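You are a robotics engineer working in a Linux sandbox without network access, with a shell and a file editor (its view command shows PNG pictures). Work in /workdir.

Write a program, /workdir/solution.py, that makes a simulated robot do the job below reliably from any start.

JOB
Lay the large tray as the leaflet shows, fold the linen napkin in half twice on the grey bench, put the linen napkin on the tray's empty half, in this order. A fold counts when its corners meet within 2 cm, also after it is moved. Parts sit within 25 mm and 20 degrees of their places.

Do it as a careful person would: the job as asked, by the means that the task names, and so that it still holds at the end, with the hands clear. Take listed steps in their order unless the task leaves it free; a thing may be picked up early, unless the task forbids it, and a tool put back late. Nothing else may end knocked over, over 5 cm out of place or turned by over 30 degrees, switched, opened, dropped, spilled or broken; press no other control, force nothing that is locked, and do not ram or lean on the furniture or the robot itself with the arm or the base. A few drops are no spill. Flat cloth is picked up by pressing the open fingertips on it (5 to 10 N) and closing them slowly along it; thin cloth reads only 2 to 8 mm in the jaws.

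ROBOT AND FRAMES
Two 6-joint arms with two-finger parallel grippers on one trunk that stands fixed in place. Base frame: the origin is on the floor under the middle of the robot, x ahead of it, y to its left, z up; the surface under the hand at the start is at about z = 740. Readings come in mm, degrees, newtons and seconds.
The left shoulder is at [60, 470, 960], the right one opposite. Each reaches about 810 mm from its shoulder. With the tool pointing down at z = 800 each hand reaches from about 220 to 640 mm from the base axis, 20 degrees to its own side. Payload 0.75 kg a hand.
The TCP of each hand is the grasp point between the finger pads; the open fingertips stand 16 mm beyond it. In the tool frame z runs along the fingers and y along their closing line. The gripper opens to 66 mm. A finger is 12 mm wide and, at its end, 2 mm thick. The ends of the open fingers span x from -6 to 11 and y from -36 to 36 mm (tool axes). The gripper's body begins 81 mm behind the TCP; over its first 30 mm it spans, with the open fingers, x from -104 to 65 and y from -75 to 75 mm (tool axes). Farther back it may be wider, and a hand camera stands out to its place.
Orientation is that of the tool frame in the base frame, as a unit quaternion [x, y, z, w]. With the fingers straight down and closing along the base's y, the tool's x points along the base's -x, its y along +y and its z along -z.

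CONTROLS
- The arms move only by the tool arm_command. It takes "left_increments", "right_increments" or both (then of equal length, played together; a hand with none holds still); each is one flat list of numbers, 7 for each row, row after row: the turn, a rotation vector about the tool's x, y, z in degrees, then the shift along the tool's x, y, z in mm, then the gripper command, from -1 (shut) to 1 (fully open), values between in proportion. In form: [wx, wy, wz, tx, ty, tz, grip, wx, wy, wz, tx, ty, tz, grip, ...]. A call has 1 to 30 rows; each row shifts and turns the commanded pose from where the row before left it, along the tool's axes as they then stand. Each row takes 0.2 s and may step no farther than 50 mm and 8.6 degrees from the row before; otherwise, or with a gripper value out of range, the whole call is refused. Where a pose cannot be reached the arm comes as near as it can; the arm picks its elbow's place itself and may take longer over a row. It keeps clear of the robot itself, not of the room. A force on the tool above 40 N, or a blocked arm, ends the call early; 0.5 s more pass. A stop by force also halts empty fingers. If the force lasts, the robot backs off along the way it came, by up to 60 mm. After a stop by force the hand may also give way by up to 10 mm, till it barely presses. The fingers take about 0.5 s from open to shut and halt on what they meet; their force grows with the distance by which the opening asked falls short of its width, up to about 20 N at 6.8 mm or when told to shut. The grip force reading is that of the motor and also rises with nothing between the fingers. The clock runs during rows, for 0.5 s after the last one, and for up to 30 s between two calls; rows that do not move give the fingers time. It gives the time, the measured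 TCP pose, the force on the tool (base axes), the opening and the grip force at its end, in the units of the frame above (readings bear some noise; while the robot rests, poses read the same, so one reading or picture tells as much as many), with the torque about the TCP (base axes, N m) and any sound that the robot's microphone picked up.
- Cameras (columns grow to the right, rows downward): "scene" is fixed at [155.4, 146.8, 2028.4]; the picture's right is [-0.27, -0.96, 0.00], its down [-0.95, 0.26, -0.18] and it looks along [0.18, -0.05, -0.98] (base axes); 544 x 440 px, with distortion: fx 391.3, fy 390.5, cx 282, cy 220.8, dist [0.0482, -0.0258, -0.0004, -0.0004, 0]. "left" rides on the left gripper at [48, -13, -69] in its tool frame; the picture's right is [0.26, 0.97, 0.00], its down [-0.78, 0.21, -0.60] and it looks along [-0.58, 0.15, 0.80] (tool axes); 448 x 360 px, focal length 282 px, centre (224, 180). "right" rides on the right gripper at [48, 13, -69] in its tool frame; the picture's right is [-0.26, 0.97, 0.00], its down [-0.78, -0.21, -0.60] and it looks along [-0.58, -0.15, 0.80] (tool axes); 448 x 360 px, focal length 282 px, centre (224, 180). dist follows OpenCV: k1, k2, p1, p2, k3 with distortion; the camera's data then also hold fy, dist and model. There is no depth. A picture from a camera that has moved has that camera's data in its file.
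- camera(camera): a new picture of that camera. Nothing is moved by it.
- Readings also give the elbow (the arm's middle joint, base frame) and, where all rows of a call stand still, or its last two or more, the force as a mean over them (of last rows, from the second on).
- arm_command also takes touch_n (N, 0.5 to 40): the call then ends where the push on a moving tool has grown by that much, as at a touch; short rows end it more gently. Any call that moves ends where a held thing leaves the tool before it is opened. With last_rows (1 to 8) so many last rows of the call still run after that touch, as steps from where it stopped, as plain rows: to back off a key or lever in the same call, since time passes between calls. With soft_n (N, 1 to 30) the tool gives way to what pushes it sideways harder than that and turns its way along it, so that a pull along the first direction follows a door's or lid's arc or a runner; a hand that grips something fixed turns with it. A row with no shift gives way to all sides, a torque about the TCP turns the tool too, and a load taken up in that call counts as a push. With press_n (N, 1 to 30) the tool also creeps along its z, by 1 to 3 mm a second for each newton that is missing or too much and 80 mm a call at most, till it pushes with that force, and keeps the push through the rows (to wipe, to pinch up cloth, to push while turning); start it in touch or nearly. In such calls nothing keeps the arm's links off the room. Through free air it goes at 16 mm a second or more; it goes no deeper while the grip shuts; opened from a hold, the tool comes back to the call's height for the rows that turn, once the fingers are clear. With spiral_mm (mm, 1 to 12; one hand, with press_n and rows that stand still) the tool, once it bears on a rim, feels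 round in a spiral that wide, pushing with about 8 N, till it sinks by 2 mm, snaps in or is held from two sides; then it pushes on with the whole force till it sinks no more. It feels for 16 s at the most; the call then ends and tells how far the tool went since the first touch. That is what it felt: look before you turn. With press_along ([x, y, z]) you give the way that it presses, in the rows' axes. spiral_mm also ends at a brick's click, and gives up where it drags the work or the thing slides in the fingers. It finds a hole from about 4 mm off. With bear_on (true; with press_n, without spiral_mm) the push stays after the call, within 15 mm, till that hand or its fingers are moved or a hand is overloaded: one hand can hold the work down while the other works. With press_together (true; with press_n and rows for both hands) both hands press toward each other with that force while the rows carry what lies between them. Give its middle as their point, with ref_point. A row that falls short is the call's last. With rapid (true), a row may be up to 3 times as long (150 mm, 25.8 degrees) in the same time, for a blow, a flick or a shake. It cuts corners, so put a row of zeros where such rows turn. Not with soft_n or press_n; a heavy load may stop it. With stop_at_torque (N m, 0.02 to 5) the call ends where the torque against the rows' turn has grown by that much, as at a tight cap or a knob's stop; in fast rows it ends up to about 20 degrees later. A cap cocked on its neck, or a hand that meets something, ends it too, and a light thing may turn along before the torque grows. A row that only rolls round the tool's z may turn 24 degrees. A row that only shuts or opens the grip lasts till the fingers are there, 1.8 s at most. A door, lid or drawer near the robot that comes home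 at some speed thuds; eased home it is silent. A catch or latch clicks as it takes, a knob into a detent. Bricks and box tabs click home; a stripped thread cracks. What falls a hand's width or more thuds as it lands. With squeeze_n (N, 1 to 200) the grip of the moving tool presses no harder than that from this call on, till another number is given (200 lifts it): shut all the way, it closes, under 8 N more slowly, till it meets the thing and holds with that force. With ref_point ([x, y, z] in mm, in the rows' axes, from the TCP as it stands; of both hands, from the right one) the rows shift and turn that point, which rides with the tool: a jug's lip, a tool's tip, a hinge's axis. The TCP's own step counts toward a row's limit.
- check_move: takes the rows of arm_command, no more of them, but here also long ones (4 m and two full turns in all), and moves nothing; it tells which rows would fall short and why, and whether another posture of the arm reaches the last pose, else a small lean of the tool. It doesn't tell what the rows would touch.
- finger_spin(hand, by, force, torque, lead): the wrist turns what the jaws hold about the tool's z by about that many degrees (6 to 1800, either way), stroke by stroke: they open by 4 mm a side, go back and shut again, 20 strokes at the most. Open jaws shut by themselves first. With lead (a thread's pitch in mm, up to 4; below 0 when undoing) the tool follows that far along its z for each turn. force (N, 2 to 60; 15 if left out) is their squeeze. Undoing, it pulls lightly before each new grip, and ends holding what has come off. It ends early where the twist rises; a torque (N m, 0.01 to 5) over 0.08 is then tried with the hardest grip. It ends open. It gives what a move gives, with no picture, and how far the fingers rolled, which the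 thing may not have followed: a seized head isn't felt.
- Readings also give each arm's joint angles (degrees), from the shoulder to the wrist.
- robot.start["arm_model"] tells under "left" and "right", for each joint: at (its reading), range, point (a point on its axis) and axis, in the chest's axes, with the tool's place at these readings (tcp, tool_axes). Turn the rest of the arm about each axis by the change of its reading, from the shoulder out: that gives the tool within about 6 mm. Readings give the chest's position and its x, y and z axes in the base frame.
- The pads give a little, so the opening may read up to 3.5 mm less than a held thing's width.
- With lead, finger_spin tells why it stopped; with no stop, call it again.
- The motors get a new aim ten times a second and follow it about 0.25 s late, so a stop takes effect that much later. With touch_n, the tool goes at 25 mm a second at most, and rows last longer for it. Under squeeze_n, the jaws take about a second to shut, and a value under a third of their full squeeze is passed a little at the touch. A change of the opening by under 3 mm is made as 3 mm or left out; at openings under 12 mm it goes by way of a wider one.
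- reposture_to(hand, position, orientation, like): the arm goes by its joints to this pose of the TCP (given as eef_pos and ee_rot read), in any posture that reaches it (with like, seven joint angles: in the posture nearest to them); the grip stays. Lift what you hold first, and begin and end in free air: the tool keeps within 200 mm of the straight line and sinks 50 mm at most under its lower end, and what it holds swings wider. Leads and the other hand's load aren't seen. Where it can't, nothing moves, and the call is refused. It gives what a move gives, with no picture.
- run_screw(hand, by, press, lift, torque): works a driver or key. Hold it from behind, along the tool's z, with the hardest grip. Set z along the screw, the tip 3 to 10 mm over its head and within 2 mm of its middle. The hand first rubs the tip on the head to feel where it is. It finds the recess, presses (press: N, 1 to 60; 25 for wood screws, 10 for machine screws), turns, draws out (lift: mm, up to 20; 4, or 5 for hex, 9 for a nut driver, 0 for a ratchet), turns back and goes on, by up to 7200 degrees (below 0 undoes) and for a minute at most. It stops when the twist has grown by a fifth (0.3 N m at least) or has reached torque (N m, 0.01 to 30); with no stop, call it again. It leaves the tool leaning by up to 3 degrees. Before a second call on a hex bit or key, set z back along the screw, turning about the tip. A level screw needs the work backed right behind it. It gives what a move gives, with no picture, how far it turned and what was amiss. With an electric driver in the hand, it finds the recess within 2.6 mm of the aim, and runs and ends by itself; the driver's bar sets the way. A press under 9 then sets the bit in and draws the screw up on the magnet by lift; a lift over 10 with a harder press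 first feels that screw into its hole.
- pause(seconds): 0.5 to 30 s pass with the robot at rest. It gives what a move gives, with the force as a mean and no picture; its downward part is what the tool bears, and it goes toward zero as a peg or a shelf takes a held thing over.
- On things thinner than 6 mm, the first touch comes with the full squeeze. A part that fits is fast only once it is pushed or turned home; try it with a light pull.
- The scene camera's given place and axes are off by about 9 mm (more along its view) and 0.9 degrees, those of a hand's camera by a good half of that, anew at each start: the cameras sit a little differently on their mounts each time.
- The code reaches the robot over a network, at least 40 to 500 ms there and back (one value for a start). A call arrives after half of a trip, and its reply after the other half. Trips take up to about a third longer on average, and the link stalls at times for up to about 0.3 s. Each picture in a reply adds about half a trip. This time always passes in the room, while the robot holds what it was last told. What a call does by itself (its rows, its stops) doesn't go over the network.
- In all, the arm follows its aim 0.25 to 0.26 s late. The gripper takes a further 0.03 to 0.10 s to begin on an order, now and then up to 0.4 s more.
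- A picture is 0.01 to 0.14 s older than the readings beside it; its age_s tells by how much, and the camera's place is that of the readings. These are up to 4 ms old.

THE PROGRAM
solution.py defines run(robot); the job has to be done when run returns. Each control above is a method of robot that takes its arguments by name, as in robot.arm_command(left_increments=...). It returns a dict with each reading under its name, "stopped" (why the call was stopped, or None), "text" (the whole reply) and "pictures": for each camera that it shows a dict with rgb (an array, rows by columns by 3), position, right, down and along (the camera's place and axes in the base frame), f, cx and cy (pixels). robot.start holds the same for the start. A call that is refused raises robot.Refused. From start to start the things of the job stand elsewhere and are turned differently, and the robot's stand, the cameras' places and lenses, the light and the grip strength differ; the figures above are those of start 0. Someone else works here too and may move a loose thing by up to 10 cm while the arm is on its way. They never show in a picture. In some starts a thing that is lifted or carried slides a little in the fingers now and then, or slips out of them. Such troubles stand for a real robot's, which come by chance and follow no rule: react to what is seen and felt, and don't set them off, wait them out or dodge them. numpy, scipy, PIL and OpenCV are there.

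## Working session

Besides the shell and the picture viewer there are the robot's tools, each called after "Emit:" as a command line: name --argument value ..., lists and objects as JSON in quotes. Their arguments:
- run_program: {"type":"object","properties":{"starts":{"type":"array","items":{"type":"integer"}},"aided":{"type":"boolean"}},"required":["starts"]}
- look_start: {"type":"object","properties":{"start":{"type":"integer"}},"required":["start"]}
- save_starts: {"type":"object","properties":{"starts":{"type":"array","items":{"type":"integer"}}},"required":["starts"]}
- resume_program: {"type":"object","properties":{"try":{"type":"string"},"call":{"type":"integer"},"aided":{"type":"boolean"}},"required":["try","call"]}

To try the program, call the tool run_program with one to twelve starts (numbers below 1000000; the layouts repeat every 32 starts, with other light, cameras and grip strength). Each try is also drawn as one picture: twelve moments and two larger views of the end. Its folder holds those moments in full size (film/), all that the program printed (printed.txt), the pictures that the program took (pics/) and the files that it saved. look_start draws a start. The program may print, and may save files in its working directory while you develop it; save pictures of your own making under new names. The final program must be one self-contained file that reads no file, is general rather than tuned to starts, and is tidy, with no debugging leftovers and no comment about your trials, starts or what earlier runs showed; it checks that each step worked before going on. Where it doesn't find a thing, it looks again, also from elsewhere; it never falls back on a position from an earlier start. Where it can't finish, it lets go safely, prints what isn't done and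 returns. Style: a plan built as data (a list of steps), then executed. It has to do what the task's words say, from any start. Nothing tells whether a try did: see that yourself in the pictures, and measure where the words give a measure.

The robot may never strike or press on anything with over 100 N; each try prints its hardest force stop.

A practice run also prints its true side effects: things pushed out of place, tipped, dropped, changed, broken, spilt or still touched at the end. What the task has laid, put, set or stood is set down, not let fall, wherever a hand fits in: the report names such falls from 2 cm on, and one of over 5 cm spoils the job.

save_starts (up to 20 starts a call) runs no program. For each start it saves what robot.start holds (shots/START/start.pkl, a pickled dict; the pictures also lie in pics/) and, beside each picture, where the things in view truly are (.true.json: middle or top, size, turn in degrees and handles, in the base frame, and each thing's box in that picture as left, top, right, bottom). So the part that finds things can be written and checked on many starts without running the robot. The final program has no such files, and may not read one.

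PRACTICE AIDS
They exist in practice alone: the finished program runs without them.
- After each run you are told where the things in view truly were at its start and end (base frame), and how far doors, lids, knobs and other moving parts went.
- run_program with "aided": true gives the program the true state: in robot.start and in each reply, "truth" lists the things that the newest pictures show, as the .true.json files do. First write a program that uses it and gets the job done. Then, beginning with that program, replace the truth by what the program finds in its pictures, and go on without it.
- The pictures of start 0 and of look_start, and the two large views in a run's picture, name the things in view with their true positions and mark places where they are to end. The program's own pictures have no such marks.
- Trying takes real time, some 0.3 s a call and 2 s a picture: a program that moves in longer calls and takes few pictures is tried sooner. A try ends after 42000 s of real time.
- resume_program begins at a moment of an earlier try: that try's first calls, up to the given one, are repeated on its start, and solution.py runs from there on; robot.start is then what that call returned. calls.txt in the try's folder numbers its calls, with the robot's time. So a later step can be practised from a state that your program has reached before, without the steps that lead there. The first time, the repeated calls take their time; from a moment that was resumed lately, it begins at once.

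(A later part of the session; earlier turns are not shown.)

```bash
cd /workdir && wc -l src/*.py && ls runs | tail -20
```

```text
  366 src/a_base.py
  109 src/b_see.py
  265 src/c_things.py
  220 src/d_table.py
  149 src/e_dishes.py
  347 src/f_cloth.py
   71 src/f_zdev.py
  119 src/g_plan.py
 1646 total
037_start133
037_start134
037_start135
037_start136
037_start139
037_start140
037_start142
037_start143
038_start160
038_start161
038_start162
038_start163
038_start164
038_start166
038_start167
038_start169
038_start170
038_start173
038_start174
038_start175
```

```bash
cd /workdir && cat src/a_base.py src/b_see.py
```

```text
import copy

import cv2
import numpy as np
from scipy import ndimage
from scipy.optimize import least_squares
from scipy.spatial.distance import pdist
from scipy.spatial.transform import Rotation

X, Y, Z = np.eye(3)
BENCH_Z = 740.0
NAPKIN_SIDE = 280.0
TIP = 16.0
FRICTION = np.array([0.15, 0.9, 0.42, 0.15, 0.2, 0.12])
STIFFNESS = np.array([2.5, 3.4, 4.8, 2.0, 3.0, 2.0])
ENOUGH = 9.0


class Trouble(Exception):
    """A step cannot go on as planned."""


def vec(*values):
    return np.array(values, float)


def unit(v):
    return v / np.linalg.norm(v, axis=-1, keepdims=True)


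def spin(axis, degrees):
    """Rotation matrices about a unit axis; both may be arrays."""
    cross = np.cross(np.eye(3), axis[..., None, :])
    angle = np.radians(degrees)[..., None, None]
    return np.eye(3) + np.sin(angle) * cross + (1 - np.cos(angle)) * (cross @ cross)


def turn(rotation_vector):
    return Rotation.from_rotvec(np.radians(rotation_vector)).as_matrix()


def turn_of(matrix):
    return np.degrees(Rotation.from_matrix(matrix).as_rotvec())


def heading(v):
    return np.degrees(np.arctan2(v[..., 1], v[..., 0]))


def polar(degrees):
    a = np.radians(degrees)
    return np.stack([np.cos(a), np.sin(a), np.zeros_like(a)], -1)


def wrap(degrees, period=360.0):
    return (degrees + period / 2) % period - period / 2


def at_height(point, z):
    return point * (X + Y) + Z * z


def gap(a, b):
    """Distance as seen from above."""
    return np.linalg.norm((a - b)[..., :2], axis=-1)


def tool(yaw, pitch=0.0, roll=0.0):
    """Fingers down, swung by pitch toward the heading yaw, then rolled about themselves."""
    return spin(Z, yaw) @ spin(Y, 180 - pitch) @ spin(Z, roll)


def combos(*ranges):
    """Every combination of the values, as one flat array for each range."""
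    return [v.ravel() for v in np.meshgrid(*[np.array(r, float) for r in ranges], indexing="ij")]


def row_count(start, end, step, swing):
    shift, angle = np.linalg.norm(end[0] - start[0]), np.linalg.norm(turn_of(start[1].T @ end[1]))
    return int(np.ceil(max(shift / step, angle / swing, 1)))


def between(start, end, count):
    """Evenly spaced poses after the start, up to the end."""
    whole = turn_of(start[1].T @ end[1])
    return [(start[0] + (end[0] - start[0]) * t, start[1] @ turn(whole * t)) for t in np.arange(1, count + 1) / count]


class View:
    """A picture together with its camera's lens and place."""

    def __init__(self, picture):
        self.rgb = np.asarray(picture["rgb"], np.float32)
        self.origin = np.array(picture["position"], float)
        u, _, vt = np.linalg.svd(np.column_stack([picture["right"], picture["down"], picture["along"]]))
        self.axes = u @ vt
        self.lens = np.array([[picture["f"], 0, picture["cx"] - 0.5],
                              [0, picture.get("fy", picture["f"]), picture["cy"] - 0.5], [0, 0, 1.0]])
        self.distortion = np.array(picture.get("dist", np.zeros(5)), float)
        self.colours = colours(self.rgb)

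    def placed(self, origin, axes):
        view = copy.copy(self)
        view.origin, view.axes = origin, axes
        return view

    def shifted(self, change):
        return self.placed(self.origin + change[:3], turn(change[3:6]) @ self.axes)

    def project(self, points):
        q = (points - self.origin) @ self.axes
        depth = np.maximum(q[..., 2], 1.0)
        x, y = q[..., 0] / depth, q[..., 1] / depth
        k1, k2, p1, p2, k3 = self.distortion
        r = np.minimum(x * x + y * y, 1.5)
        scale = 1 + r * (k1 + r * (k2 + r * k3))
        u = x * scale + 2 * p1 * x * y + p2 * (r + 2 * x * x)
        v = y * scale + 2 * p2 * x * y + p1 * (r + 2 * y * y)
        return np.stack([u, v], -1) * self.lens.diagonal()[:2] + self.lens[:2, 2]

    def rays(self, pixels):
        pixels = np.asarray(pixels, float)
        flat = cv2.undistortPoints(pixels.reshape(-1, 1, 2), self.lens, self.distortion).reshape(pixels.shape)
        return np.concatenate([flat, np.ones(pixels.shape[:-1] + (1,))], -1) @ self.axes.T

    def onto(self, pixels, z):
        rays = self.rays(pixels)
        return self.origin + rays * ((z - self.origin[2]) / rays[..., 2:])


def sample(image, pixels):
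    """The image's values at the pixels; NaN outside of it."""
    flat = np.clip(pixels, -9999, 9999).astype(np.float32).reshape(-1, 1, 2)
    values = [cv2.remap(image.astype(np.float32), part, None, cv2.INTER_LINEAR, borderValue=(np.nan,) * 3)
              for part in np.array_split(flat, len(flat) // 30000 + 1)]
    return np.concatenate(values).reshape(pixels.shape[:-1] + image.shape[2:])


class Block:
    """An upright box with rounded corners that the hands keep away from."""

    def __init__(self, centre, yaw, size, top, radius=0.0, hollow=False):
        self.centre, self.axes, self.top, self.radius = centre, spin(Z, yaw), top, radius
        self.half, self.hollow = np.array(size) / 2 - radius, hollow

    def beside(self, points):
        """Distance as seen from above; below 0 inside."""
        dx, dy = points[..., 0] - self.centre[0], points[..., 1] - self.centre[1]
        u, v = (np.abs(dx * self.axes[0, k] + dy * self.axes[1, k]) - self.half[k] for k in (0, 1))
        return np.sqrt(np.maximum(u, 0) ** 2 + np.maximum(v, 0) ** 2) + np.minimum(np.maximum(u, v), 0) - self.radius

    def distance(self, points):
        return np.maximum(self.beside(points), points[..., 2] - self.top)


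PLATFORM = Block(vec(-115, 0, 0), 0, (600, 1300), 842)


def hull(position, axes, opening=66.0):
    """Points on the outside of a hand: both fingers first, then the body, the camera and the wrist."""
    fingers = [(x * (1 + back / 50), side * (opening / 2 + 3 + min(back / 2, 40)), TIP - back)
               for back in (0, 20, 45, 70) for x in (-6, 11) for side in (-1, 1)]
    rail = [(x, y, z) for x in (-30, 30) for y in (-75, -40, 0, 40, 75) for z in (-81, -115)]
    cameras = [(x, y, z) for x, front in ((65, -62), (-65, -81), (-104, -81)) for y in (-30, 0, 30) for z in (front, -140)]
    wrist = [(x, y, -200) for x in (-45, 45) for y in (-45, 45)]
    return position[..., None, :] + np.array(fingers + rail + cameras + wrist) @ np.swapaxes(axes, -1, -2)


def clearance(position, axes, blocks, opening=66.0):
    """How near a hand at these poses comes to the blocks; the fingers may reach the bench and into hollow blocks."""
    points = hull(position, axes, opening)
    middle, lowest = points.mean(-2), points[..., 2].min(-1)
    gaps = np.array(points[..., 16:, 2].min(-1) - BENCH_Z)
    for block in (PLATFORM, *blocks):
        near = (block.beside(middle) < 200) & (lowest < block.top + 40)
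        gaps[near] = np.minimum(gaps[near], block.distance(points[near][:, 16 * block.hollow:]).min(-1))
    return gaps


def ease(arm, position, axes, blocks, opening=66.0):
    """How comfortably poses are reached, in degrees of slack or halves of millimetres of spare room."""
    return np.minimum(arm.slack(position, axes), clearance(position, axes, blocks, opening) / 2)


class Arm:
    """One arm: its kinematics, its calibration, what it was told and what it reads."""

    def __init__(self, name, start):
        self.name = name
        self.side = 1.0 if name == "left" else -1.0
        model = start["arm_model"][name]
        points = np.array(model["point"])
        self.shoulder = points[1] + start["chest position"]
        upper = points[3] - points[1]
        self.upper = np.linalg.norm(upper)
        self.forearm = np.linalg.norm(points[5] - points[3])
        self.hand = np.linalg.norm(model["tcp"] - points[5])
        self.bend = np.degrees(np.arctan2(upper @ np.cross(model["axis"][1], Z), upper[2])) - model["at"][1]
        self.limits = np.delete(model["range"], 2, axis=0)
        self.errors, self.lean, self.push = np.zeros(12), np.zeros(6), 0.0
        self.read(start)
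        self.aim, self.grip = self.reading, 1.0
        camera = View(start["pictures"][name])
        self.mount = self.reading[1].T @ (camera.origin - self.reading[0]), self.reading[1].T @ camera.axes

    def read(self, reply):
        name = self.name
        self.reading = np.array(reply[name + "_eef_pos"], float), Rotation.from_quat(reply[name + "_ee_rot"]).as_matrix()
        self.angles = np.delete(reply[name + "_joint angles"], 2)
        self.width, self.grip_force = reply[name + "_width"], reply[name + "_finger_force"]
        self.force = np.array(reply.get(name + "_mean force", reply[name + "_contact_force"]))

    def pose_at(self, q):
        """The tool's position and axes at these joint angles."""
        q = np.moveaxis(q, -1, 0)
        swing = spin(Z, -self.side * q[0])
        upper, forearm = swing @ spin(Y, q[1] + self.bend), swing @ spin(Y, q[1] + q[2])
        axes = forearm @ spin(Z, -self.side * q[3]) @ spin(Y, q[4]) @ spin(Z, -self.side * q[5])
        return self.shoulder + upper[..., 2] * self.upper + forearm[..., 2] * self.forearm + axes[..., 2] * self.hand, axes

    def joints(self, position, axes):
        """Joint angles for tool poses; too far away, those of the arm stretched out toward them."""
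        wrist = position - self.hand * axes[..., 2] - self.shoulder
        span, swing = np.linalg.norm(wrist, axis=-1), heading(wrist)
        lean = np.degrees(np.arccos(wrist[..., 2] / span))

        def corner(near, far):
            return np.degrees(np.arccos(np.clip((near ** 2 + span ** 2 - far ** 2) / (2 * near * span), -1, 1)))
        up, fore = lean - corner(self.upper, self.forearm), lean + corner(self.forearm, self.upper)
        m = np.swapaxes(spin(Z, swing) @ spin(Y, fore), -1, -2) @ axes
        pitch = np.degrees(np.arccos(np.clip(m[..., 2, 2], -1, 1)))
        roll = heading(m[..., 2, :] * vec(-1, 1, 0))
        return np.stack([-self.side * swing, up - self.bend, fore - up + self.bend,
                         -self.side * heading(m[..., 2]), pitch, -self.side * roll], -1)

    def slack(self, position, axes):
        """Degrees left to the nearest joint limit or singular posture at these poses; below 0 out of reach."""
        q = self.joints(position, axes) - self.errors[:6]
        singular = np.stack([(q[..., 2] - self.bend - 12) / 2, q[..., 4] - 8, 120 - abs(q[..., 3])], -1)
        return np.concatenate([q - self.limits[:, 0], self.limits[:, 1] - q, singular], -1).min(-1)

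    def corrected(self, pose, q, offsets):
        """The pose to which the joint offsets move a pose that is read at the angles q."""
        p0, axes0 = self.pose_at(q)
        p1, axes1 = self.pose_at(q + offsets)
        return pose[0] + p1 - p0, axes1 @ axes0.T @ pose[1]

    @property
    def pose(self):
        """Where the tool really is."""
        return self.corrected(self.reading, self.angles, self.errors[:6])

    def aim_for(self, q):
        """The aim that brings the joints to rest at the readings q, against their friction, pushing down as set."""
        levers = (self.pose_at(q)[0] - self.pose_at(q + np.eye(6))[0])[:, 2] / np.radians(1000)
        return self.pose_at(q + self.lean * FRICTION + self.push * levers / STIFFNESS)

    def aims_along(self, poses):
        """The present aim, then those that take the tool through the poses."""
        aims, before = [self.aim], self.joints(*self.reading)
        for pose in poses:
            q = self.joints(*pose) - self.errors[:6]
            self.lean = np.clip(self.lean + wrap(q - before) / 0.15, -1, 1)
            aims.append(self.aim_for(q))
            before = q
        return aims

    def settle(self):
        """Reckons the present aim from where the arm has come to rest."""
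        self.aim = self.aim_for(self.joints(*self.reading))

    def mounted(self, view, errors):
        """The view of the hand's camera in the tool frame."""
        return view.placed(self.mount[0] + errors[6:9], turn(errors[9:12]) @ self.mount[1])

    def calibrated(self, view, q, errors):
        """The view of the hand's camera, put where it really was."""
        axes = view.axes @ self.mount[1].T
        position, axes = self.corrected((view.origin - axes @ self.mount[0], axes), q, errors[:6])
        view = self.mounted(view, errors)
        return view.placed(position + axes @ view.origin, axes @ view.axes)


class Rig:
    """Both arms and the cameras, driven in calibrated base coordinates."""

    def __init__(self, robot):
        self.robot = robot
        self.left, self.right = Arm("left", robot.start), Arm("right", robot.start)
        self.arms = self.left, self.right
        self.scene_error = np.zeros(6)
        self.reply = robot.start  # dev

    def other(self, arm):
        return self.left if arm is self.right else self.right

    def send(self, rows, **options):
        """Plays rows of (position, axes, grip) as the arms' aims; returns why it stopped, if it did."""
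        for first in range(0, len(next(iter(rows.values()))), 30):
            increments = {}
            for arm, poses in rows.items():
                numbers = []
                for position, axes, grip in poses[first:first + 30]:
                    numbers += [*turn_of(arm.aim[1].T @ axes), *(arm.aim[1].T @ (position - arm.aim[0])), grip]
                    arm.aim, arm.grip = (position, axes), grip
                increments[arm.name + "_increments"] = [round(float(n), 5) for n in numbers]
            reply = self.robot.arm_command(**increments, **options)
            self.reply = reply  # dev
            for arm in self.arms:
                arm.read(reply)
            stopped = reply["stopped"] or next((key for key in reply if "out of reach" in key), None)
            if stopped:
                for arm in rows:
                    arm.aim = arm.reading
                return stopped
        return None

    def follow(self, paths, step=30.0, swing=6.0, rest=1, touching=False, **options):
        """Moves the arms together through their lists of (position, axes), at most step mm and swing degrees a row."""
        poses = {arm: [arm.pose] for arm in paths}
        for k in range(len(next(iter(paths.values())))):
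            legs = {arm: (poses[arm][-1], path[k]) for arm, path in paths.items()}
            count = max(row_count(*leg, step, swing) for leg in legs.values())
            for arm, leg in legs.items():
                poses[arm] += between(*leg, count)
        aims = {arm: arm.aims_along(poses[arm][1:]) for arm in paths}
        rows = {arm: [] for arm in paths}
        for k in range(1, len(next(iter(aims.values())))):
            count = max(row_count(aims[arm][k - 1], aims[arm][k], 48, 8.3) for arm in paths)
            for arm in paths:
                rows[arm] += [(*pose, arm.grip) for pose in between(aims[arm][k - 1], aims[arm][k], count)]
        stopped = self.send({arm: rows[arm] + rows[arm][-1:] * rest for arm in paths}, **options)
        if rest and not touching:
            for arm in paths:
                arm.settle()
        return stopped

    def move(self, arm, position, axes=None, **options):
        return self.follow({arm: [(position, arm.pose[1] if axes is None else axes)]}, **options)

    def travel(self, goals, blocks=(), rest=1):
        """Swings the hands through free air to these poses, arching over what is in the way."""
        t = np.linspace(0, 1, 13)[1:, None]
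        arches = np.sqrt(4 * t * (1 - t)) * vec(0, -1, 0, 0, 0, 0) * vec(0, 6, 12, 20, 30)[:, None, None]
        paths = {}
        for arm, goal in goals.items():
            start, end = arm.joints(*arm.pose), arm.joints(*goal)
            positions, axes = arm.pose_at(start + (end - start) * t + arches)
            room = np.minimum(clearance(positions, axes, blocks), positions[..., 2] - BENCH_Z - TIP)[:, :-1].min(1)
            best = np.argmax(np.minimum(room, 35) - np.arange(len(room)))
            paths[arm] = list(zip(positions[best], axes[best]))
        return self.follow(paths, step=45.0, swing=8.0, rest=rest)

    def jaws(self, arms, *widths, rest=2, **options):
        """Takes the fingers through these openings in mm, one a row."""
        grips = [np.clip(width / 33.0 - 1, -1, 1) for width in (*widths, *widths[-1:] * rest)]
        return self.send({arm: [(*arm.aim, grip) for grip in grips] for arm in arms}, **options)

    def picture(self, name):
        return View(self.robot.camera(camera=name)["pictures"][name])

    def look(self, arm=None):
        """A new calibrated view from a hand's camera, or from the scene camera."""
        if arm is None:
            return self.picture("scene").shifted(self.scene_error)
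        return arm.calibrated(self.picture(arm.name), arm.angles, arm.errors)


def ramp(values, low, high):
    return np.clip((values - low) / (high - low), 0, 1)


def closed(image, size):
    """The image with its dark gaps filled where they are narrower than size pixels."""
    return cv2.morphologyEx(image.astype(np.float32), cv2.MORPH_CLOSE, cv2.getStructuringElement(cv2.MORPH_ELLIPSE, (size, size)))


def colours(rgb):
    """How green, maroon, wooden, light and like a bright line each pixel is; NaN where the dark robot hides the view."""
    level = np.log(cv2.GaussianBlur(rgb, (0, 0), 0.6) + 4)
    light, tint = level.mean(2), level[..., ::2] - level[..., 1:2]
    plain = (np.linalg.norm(tint, axis=2) < 0.2) & (light > 4.4)
    plain |= not plain.any()
    red, blue = np.moveaxis(tint - np.median(tint[plain], axis=0), 2, 0)
    hidden = ndimage.binary_opening((light < 4.0) & (np.hypot(red, blue) < 0.16), iterations=2)
    unstriped, lines = closed(light, 11), light + closed(-light, 11)
    maps = {"green": ramp(-red - 0.4 * blue, 0.1, 0.3), "maroon": ramp(red, 0.15, 0.35) * ramp(blue, -0.15, 0),
            "wood": ramp(red - 0.5 * blue, 0.15, 0.35), "light": light * 4, "line": ramp(lines, 0.02, 0.1),
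            "cloth": np.maximum(unstriped, np.percentile(light[plain], 15)) * 4}
    maps["glaze"] = maps["light"] * (closed(maps["green"], 9) > 0.5)
    hidden = ndimage.binary_dilation(hidden, iterations=2)
    return {name: np.where(hidden, np.nan, values) for name, values in maps.items()}


def grid(centre, reach, cell, z):
    xs, ys = (np.arange(-(r // cell), r // cell + 1) * cell + c for c, r in zip(centre[:2], np.broadcast_to(reach, 2)))
    return np.stack([*np.meshgrid(xs, ys, indexing="ij"), np.full((len(xs), len(ys)), z)], -1).reshape(-1, 3)


def rectangle(length, width, z=0.0):
    return vec((1, 1, 1), (-1, 1, 1), (-1, -1, 1), (1, -1, 1)) * vec(length / 2, width / 2, z)


def sides(corners, count, face=Z):
    """Points on the sides of a polygon that runs counter-clockwise round its face, and the ways out of it there."""
    ends = np.roll(corners, -1, axis=0)
    t = (np.arange(count)[:, None] + 0.5) / count
    points = corners[:, None] * (1 - t) + ends[:, None] * t
    return points.reshape(-1, 3), np.repeat(np.cross(unit(ends - corners), face), count, axis=0)


def circle(radius, z):
    out = polar(np.arange(0, 360, 10.0))
    return out * radius + Z * z, out


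def contrast(view, colour, insides, outsides):
    """By how much, from -1 to 1, the colour is stronger at the first points than at the second."""
    inside, outside = (sample(view.colours[colour], view.project(points)) for points in (insides, outsides))
    return np.nan_to_num(np.clip(inside - outside, -1, 1))


def fit(view, edges, places, yaws, step, slop):
    """Score, place and heading with which edges, given as (points, ways out, colour, weight), match the view best."""
    def score(places, yaw, depth):
        total = 0
        for points, outs, colour, weight in edges:
            shifts = (0, -depth - 6) if colour == "line" else (-depth, depth)
            ends = (places[:, None] + (points + outs * shift) @ spin(Z, yaw).T for shift in shifts)
            total += weight * contrast(view, colour, *ends).mean(1)
        return total / sum(abs(edge[3]) for edge in edges)

    def best(places, yaws, depth):
        scores = np.array([score(places, yaw, depth) for yaw in yaws])
        yaw, place = np.unravel_index(scores.argmax(), scores.shape)
        return scores.max(), places[place], yaws[yaw]

    places = places[np.isfinite(sample(view.rgb, view.project(places[:, None] + edges[0][0][::4]))[..., 0]).any(1)]
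    if not len(places):
        return 0.0, None, None
    _, place, yaw = best(places, yaws, step)
    pixel, turns = np.linalg.norm(place - view.origin) / view.lens[0, 0], np.ptp(yaws[:2]) * vec(0, -1, 1, -2, 2)
    for scale in 0.5 ** np.arange(1, 5):
        _, place, yaw = best(grid(place, 2.1 * step * scale, step * scale, place[2]),
                             np.unique(yaw + turns * scale), max(step * scale, 0.8 * pixel, slop / 2))
    return score(place[None], yaw, max(slop, 1.5 * pixel))[0], place, yaw


class Trace:
    """Where, within reach pixels of an outline, the brightness falls most steeply from its left to its right."""

    def __init__(self, view, brightness, points, tangents, reach):
        pixels = view.project(points)
        ahead = unit(view.project(points + tangents) - pixels + 1e-9)
        self.normals = np.stack([-ahead[:, 1], ahead[:, 0]], 1)
        offsets = np.arange(-reach - 1, reach + 1.01, 0.25)
        profile = sample(brightness, pixels[:, None] + offsets[:, None] * self.normals[:, None])
        fall = np.nan_to_num((profile[:, :-8] - profile[:, 8:]) / np.nan_to_num(profile).max(1, keepdims=True).clip(1))
        peak = fall.argmax(1)
        self.pixels = pixels + offsets[4:-4][peak, None] * self.normals
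        self.good = (fall.max(1) > 0.065) & (peak > 0) & (peak < fall.shape[1] - 1)

    def misfit(self, view, points):
        return ((view.project(points) - self.pixels) * self.normals).sum(1)[self.good]


def register(view, brightness, points, tangents, reach, play=(20, 20, 20, 2, 2, 2)):
    """The view, shifted and turned by about play till an outline up to reach mm off lies on its edges, and their trace."""
    change, reach = np.zeros(6), reach * view.lens[0, 0] / np.linalg.norm(points.mean(0) - view.origin)
    for pixels in (max(4, reach), max(4, reach / 2), max(3, reach / 4), 2):
        trace = Trace(view.shifted(change), brightness, points, tangents, pixels)
        change = least_squares(lambda x: np.r_[trace.misfit(view.shifted(x), points), x / play],
                               change, loss="soft_l1", f_scale=0.4).x
    trace.good[trace.good] = np.abs(trace.misfit(view.shifted(change), points)) < 1.2
    return view.shifted(change), trace
```

```bash
cd /workdir && cat src/c_things.py
```

```text
def in_frame(poses, centre, yaw):
    """Takes poses from the own frame of a thing at this place into the base frame."""
    frame = spin(Z, yaw)
    return centre + (frame @ poses[0][..., None])[..., 0], frame @ poses[1]


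def stages(*poses):
    """Joins the hover, near, hold and lifted poses of some holds, which are given by their fingertips."""
    tips, axes = (np.stack(np.broadcast_arrays(*part), 1) for part in zip(*poses))
    return tips - axes[..., 2] * TIP, axes


class Thing:
    """Something on the bench: the middle of its foot and its heading, once it has been seen."""

    centre, yaw, rounding, hollow, symmetry, least = None, 0.0, 0.0, False, 180, 0.4
    distance, pitches, slop, dock, touch, free_turn, last_look = 280, (0, -15, 15), 2.5, 0, 24, 0, 0

    def find(self, view, around, reach):
        """Score, foot and heading of what looks most like the thing within reach of a point."""
        return fit(view, self.edges(), grid(around, reach, self.step, around[2]), np.array(self.yaws, float), self.step, self.slop)

    def see(self, view, around, reach, level):
        """Takes the thing's place from a view, if it shows clearly there; level gives the height that it stands on."""
        score, centre, yaw = self.find(view, at_height(around, level(around)), reach)
        note("see", self.name, score, centre, yaw)  # dev
        if score < self.least:
            return False
        if level(centre) != centre[2]:
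            _, centre, yaw = self.find(view, at_height(centre, level(centre)), 2 * self.step)
        self.centre = centre
        if len(self.yaws) > 1:
            self.yaw += wrap(yaw - self.yaw, self.symmetry)
        return True

    def still_there(self, view):
        score, centre, _ = self.find(view, self.centre, 115)
        note("hover", self.name, score, centre - self.centre if score else None)  # dev
        return score > 0.08 and gap(centre, self.centre) < 9

    def sits(self, goal, yaw, leeway):
        askew = abs(wrap(self.yaw - yaw, self.symmetry))
        note("bring", self.name, self.centre, self.yaw, "goal", goal, "off", gap(self.centre, goal), askew)  # dev
        return gap(self.centre, goal) < self.tolerance + leeway and askew <= max(11 + leeway, self.free_turn)

    def blocks(self):
        return [Block(self.centre, self.yaw, self.size, self.centre[2] + self.height, self.rounding, self.hollow)]


class Leaflet(Thing):
    name, size, height, step, yaws, least = "leaflet", (195, 420), 265, 16, range(-24, 25, 4), 0.36
    distance, pitches, slop = 520, (25, 10, 35), 14

    def edges(self):
        """A white sheet that leans back and shows six pictures of the tray."""
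        face, foot = spin(Y, -63.0), -X * self.size[0] / 2

        def patch(up, left, height, width, count):
            return sides(foot + (rectangle(height, width) + vec(up, left, 0)) @ face.T, count, face[:, 2])
        pictures = [patch(up, left, 56, 112, 2) for up in (62, 185) for left in (-135, 0, 135)]
        return [(*patch(148, 0, 297, 420, 8), "light", 1), (*map(np.concatenate, zip(*pictures)), "wood", 3)]

    def blocks(self):
        return [Block(self.centre + polar(self.yaw) * 17 * k, self.yaw, (195 - 34 * k, 420), BENCH_Z + 67 * (k + 1)) for k in range(4)]


class Tray(Thing):
    name, size, height, rounding, hollow, floor = "tray", (266, 381), 16, 70, True, 8
    step, yaws, distance = 14, range(-90, 90, 6), 400

    def edges(self):
        quarter = vec((132, 35, 15), (128, 110, 15), (120, 137, 15), (95, 158, 15), (80, 178, 15), (55, 188, 15))
        half = np.r_[quarter, quarter[::-1] * vec(-1, 1, 1)]
        return [(*sides(np.r_[half, half * vec(-1, -1, 1)], 2), "wood", 1)]

    def spot(self, right, back):
        """A point on the tray's floor, given from its middle."""
        return self.centre + spin(Z, self.yaw) @ vec(back, -right, self.floor)


class Saucer(Thing):
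    name, size, height, rounding, well = "saucer", (153, 153), 21, 76, 7
    step, yaws, symmetry, free_turn, least, distance = 10, [0], 30, 180, 0.35, 300
    opening, parting, squeeze, widths, tolerance, girth = 30, 24, 200, (1, 16), 11, 76

    def edges(self):
        return [(*circle(74, 20), "green", 1)]

    def holds(self, laid=False):
        """One finger slides in under the rim; once lifted, the hand swings down so that the saucer hangs level."""
        around, roll, pitch = combos(range(0, 360, 15), (-90, 90), (50, 42))
        out, axes = polar(around), tool(around + 180, pitch, roll)
        tips = out * 64 + Z * 5.2 + tool(around + 180, pitch + 90)[..., 2] * self.opening / 2
        return stages((tips + out * 50 + Z * 55, axes), (tips + out * 17 + Z * (11 if laid else 3), axes), (tips, axes),
                      (tips + Z * 42, tool(around + 180, 64, roll))), (pitch - 50) / 4


class Cup(Thing):
    name, size, height, rounding = "cup", (104, 104), 63, 52
    step, yaws, symmetry, least, pitches, last_look = 6, [0], 360, 0.38, (-12, 18, 0), 1
    opening, parting, squeeze, widths, tolerance, girth, touch = 36, 24, 200, (1, 12), 9, 56, 8

    def edges(self):
        return [(*circle(50, 62.5), "line", 4), (*circle(52, 61), "light", 1), (*circle(52, 61), "green", -1)]

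    def see(self, view, *where):
        """The cup counts as seen only with its handle, whose heading is the cup's."""
        if not super().see(view, *where):
            return False
        yaws, bow = np.arange(0, 360.0, 2), np.radians(np.arange(-90, 91, 15))
        ring = np.c_[68 + 13 * np.cos(bow), 0 * bow, 37 + 14 * np.sin(bow)]
        points = [self.centre + ring @ np.swapaxes(spin(Z, yaws + aside), 1, 2) for aside in (0, -16, 16)]
        scores = sum(contrast(view, "glaze", points[0], beside).mean(1) for beside in points[1:]) / 2
        scores = ndimage.gaussian_filter1d(scores, 1.5, mode="wrap")
        yaw = wrap(yaws[scores.argmax()])
        clear = scores.max() > scores[np.abs(wrap(yaws - yaw)) > 20].max() + 0.2
        note("handle", scores.max(), yaw, clear)  # dev
        if clear:
            self.yaw = yaw
        return clear

    def blocks(self):
        return [*super().blocks(), Block(self.centre + polar(self.yaw) * 65, self.yaw, (40, 14), self.centre[2] + 56, 7)]

    def holds(self, laid=False):
        """The wall is pinched just under the rim, away from the handle."""
        around, roll, skew = combos(range(45, 316, 15), (-90, 90), (-66, -52, -36, -18, 0, 18, 36, 52, 66))
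        axes, steep = (tool(around + 180, 13, roll) @ spin(Y, angle) for angle in (skew, np.clip(skew, -36, 36)))
        tips = polar(around) * 47.5 + Z * 55 + axes[..., 2] * TIP
        return stages((tips - steep[..., 2] * 75, axes), (tips - steep[..., 2] * 32, axes), (tips, axes),
                      (tips + Z * (68 if laid else 46), axes)), -np.abs(skew) / 18


class Holder(Thing):
    name, size, height = "sugar holder", (40, 64), 24


class Sachet(Thing):
    """Its heading runs through its face while it stands in the holder, and along its length once it lies."""

    name, standing = "sugar sachet", True
    step, yaws, least, distance, pitches = 6, range(-90, 90, 12), 0.45, 260, (5, 20, -10)
    opening, parting, squeeze, widths, tolerance, girth, dock = 66, 58, 5, (42, 54), 13, 44, 35

    def __init__(self, holder):
        self.holder = holder

    size = property(lambda self: (6, 50) if self.standing else (72, 50))
    height = property(lambda self: 77 if self.standing else 5)
    hollow = property(lambda self: not self.standing)

    def edges(self):
        if not self.standing:
            return [(*sides(rectangle(*self.size, 3), 8), "maroon", 1)]
        points, outs = sides(vec((0, -25, 24), (0, 25, 24), (0, 25, 77), (0, -25, 77)), 8, X)
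        return [(points[12:28], outs[12:28], "maroon", 2), (*sides(rectangle(*self.holder.size, 8), 5), "green", 1)]

    def see(self, view, around, reach, level):
        """It is looked for as it was last known, standing or lying, and then the other way."""
        for _ in range(2):
            if super().see(view, around, reach, level):
                if self.standing:
                    self.holder.centre, self.holder.yaw = self.centre, self.yaw
                return True
            self.standing = not self.standing
        return False

    def holds(self, laid=False):
        """It is held by its side edges near one end, so that it can swing flat between the fingertips."""
        end, roll, pitch, skew, lean = combos((0, 180), (0, 180), range(5, 56, 10), (0, -10, 10, -20, 20), (25, 35))
        if self.standing and not laid:
            axes = spin(X, skew) @ tool(end, pitch, roll)
            tips, lift = Z * (63 - np.abs(skew[:, None]) * 0.4) + axes[..., 2] * 6, 42
        else:
            axes = tool(end, -lean, roll)
            tips, lift = polar(end) * 20 + Z * 4.5, 50
        fingers = axes[..., 2]
        liking = -np.abs(pitch + lean - 70) / 20 - np.abs(skew) / 5
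        return stages((tips - fingers * 75, axes), (tips - fingers * 30, axes), (tips, axes), (tips + Z * lift, axes)), liking


class Napkin(Thing):
    """Its own y points to an open edge; once it is folded twice, its own x points to the second crease."""

    name, size, height, folds, slides = "napkin", (NAPKIN_SIDE, NAPKIN_SIDE), 8, 0, 0
    step, least, slop, distance, pitches = 12, 0.5, 7, 400, (-15, 0, -15)
    sizes = [size], [(NAPKIN_SIDE, 122), (NAPKIN_SIDE, 100)], [(124, 124), (102, 124), (124, 102), (102, 102)]

    symmetry = property(lambda self: 180 if self.folds == 1 else 90)
    yaws = property(lambda self: self.yaw + np.arange(-self.symmetry / 2, self.symmetry / 2, 5))

    def edges(self):
        return [(*sides(rectangle(*self.size, 1), 12), "cloth", 1)]

    def outline(self, centre, yaw):
        """The corners of the napkin's ideal shape at a place."""
        return centre + rectangle(*self.size, 0.5 + self.folds) @ spin(Z, yaw).T

    @staticmethod
    def brightness(view):
        return np.exp(view.colours["cloth"] / 4)

    def see(self, view, *where):
        """It is looked for in narrower sizes too, since the creases take up more or less of the cloth."""
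        for self.size in self.sizes[self.folds]:
            if super().see(view, *where) and self.measure(view):
                return True
        return False

    def measure(self, view):
        """Finds the corners that it really has, its rim where that lies flat and the middles of two opposite sides."""
        corners = ideal = self.outline(self.centre, self.yaw)
        for reach in (14, 7, 4):
            points, outs = sides(corners, 20)
            trace = Trace(view, self.brightness(view), points, np.cross(Z, outs), reach * view.lens[0, 0] / self.distance)
            rim = view.onto(trace.pixels, ideal[0, 2])

            def moved(x):
                return ideal + np.c_[x.reshape(4, 2), np.zeros(4)]

            def misfit(x):
                points, outs = sides(moved(x), 20)
                return np.r_[((points - rim) * outs).sum(1)[trace.good], x / 30, (pdist(moved(x)) - pdist(ideal)) / 12]
            corners = moved(least_squares(misfit, (corners - ideal)[:, :2].ravel(), loss="soft_l1").x)
        to_creases = ((corners[3] - rim) @ polar(self.yaw + vec(-90, 0)).T)[:, :self.folds]
        flat = trace.good & (to_creases > 42).all(1)
        self.corners, self.rim, self.tangents = corners, rim[flat], np.cross(Z, outs)[flat]
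        if self.folds == 2:
            self.centre, self.yaw = at_height(corners.mean(0), self.centre[2]), heading(corners[3] - corners[1]) + 45
        self.waist = np.median(np.where(trace.good[:, None], rim, points).reshape(4, 20, 3)[::2, 7:13], axis=1)
        note("corners", corners[:, :2].round(1).tolist(), trace.good.reshape(4, -1).sum(1))  # dev
        return trace.good.reshape(4, -1).sum(1).min() > 4 and flat.sum() > 9

    def as_seen(self, view, point):
        """Where a hand that has this view finds a point of the napkin; None if the napkin no longer lies there."""
        shifted, trace = register(view, self.brightness(view), self.rim, self.tangents, 10, (20, 20, 3, 0.05, 0.05, 0.5))
        seen = at_height(view.origin + view.axes @ shifted.axes.T @ (point - shifted.origin), point[2])
        note("as seen", seen - point, int(trace.good.sum()), len(self.rim))  # dev
        return seen if trace.good.sum() > 9 and gap(seen, point) < 7 else None

    def tips(self, view):
        """The two corners of the layers that lie farthest apart, or None: the outline shows some, the stripes the top one."""
        corner, outward = self.corners[1], polar(self.yaw + 135)
        points = grid(corner, 64, 0.5, corner[2] - 1).reshape(257, 257, 3)
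        rgb = sample(cv2.GaussianBlur(view.rgb, (0, 0), 0.6) + 0 * view.colours["light"][..., None], view.project(points))
        white, red = rgb.min(2), np.log((rgb[..., 0] + 4) / (rgb[..., 1] + 4))
        beside, shown, near = self.blocks()[0].beside(points), np.isfinite(white), gap(points, corner) < 54
        inside, outside = shown & (beside < -8), shown & near & (beside > 12)
        if min(inside.sum(), outside.sum()) < 500 or shown[gap(points, corner) < 34].mean() < 0.8:
            return None
        bright = white > (np.median(white[inside]) + np.percentile(white[outside], 75)) / 2
        parts = ndimage.label(near & bright)[0]
        cloth = ndimage.binary_fill_holes(closed(parts == np.bincount(parts.ravel(), parts.ravel() > 0).argmax(), 7))
        share = ndimage.gaussian_filter(np.where(shown, cloth, np.nan), 6, truncate=2)
        tips = points[cloth & (share < 0.425) & (gap(points, corner) < 36)]
        inside &= ndimage.binary_erosion(closed(bright, 15), iterations=12, border_value=1)
        parts = ndimage.label(inside & (red > np.percentile(red[inside], (50, 98)).mean()) if inside.any() else inside)[0]
        stripes = points[(parts > 0) & (np.bincount(parts.ravel())[parts] > 200)]
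        if not len(tips) or not len(stripes):
            return None
        tips = np.r_[tips[tips @ outward > np.max(tips @ outward) - 13], [stripes[np.argmax(stripes @ outward)] + outward * 30.5]]
        self.dbg = tips[-1]  # dev
        return tips[list(np.unravel_index(gap(tips[:, None], tips).argmax(), (len(tips),) * 2))]
```

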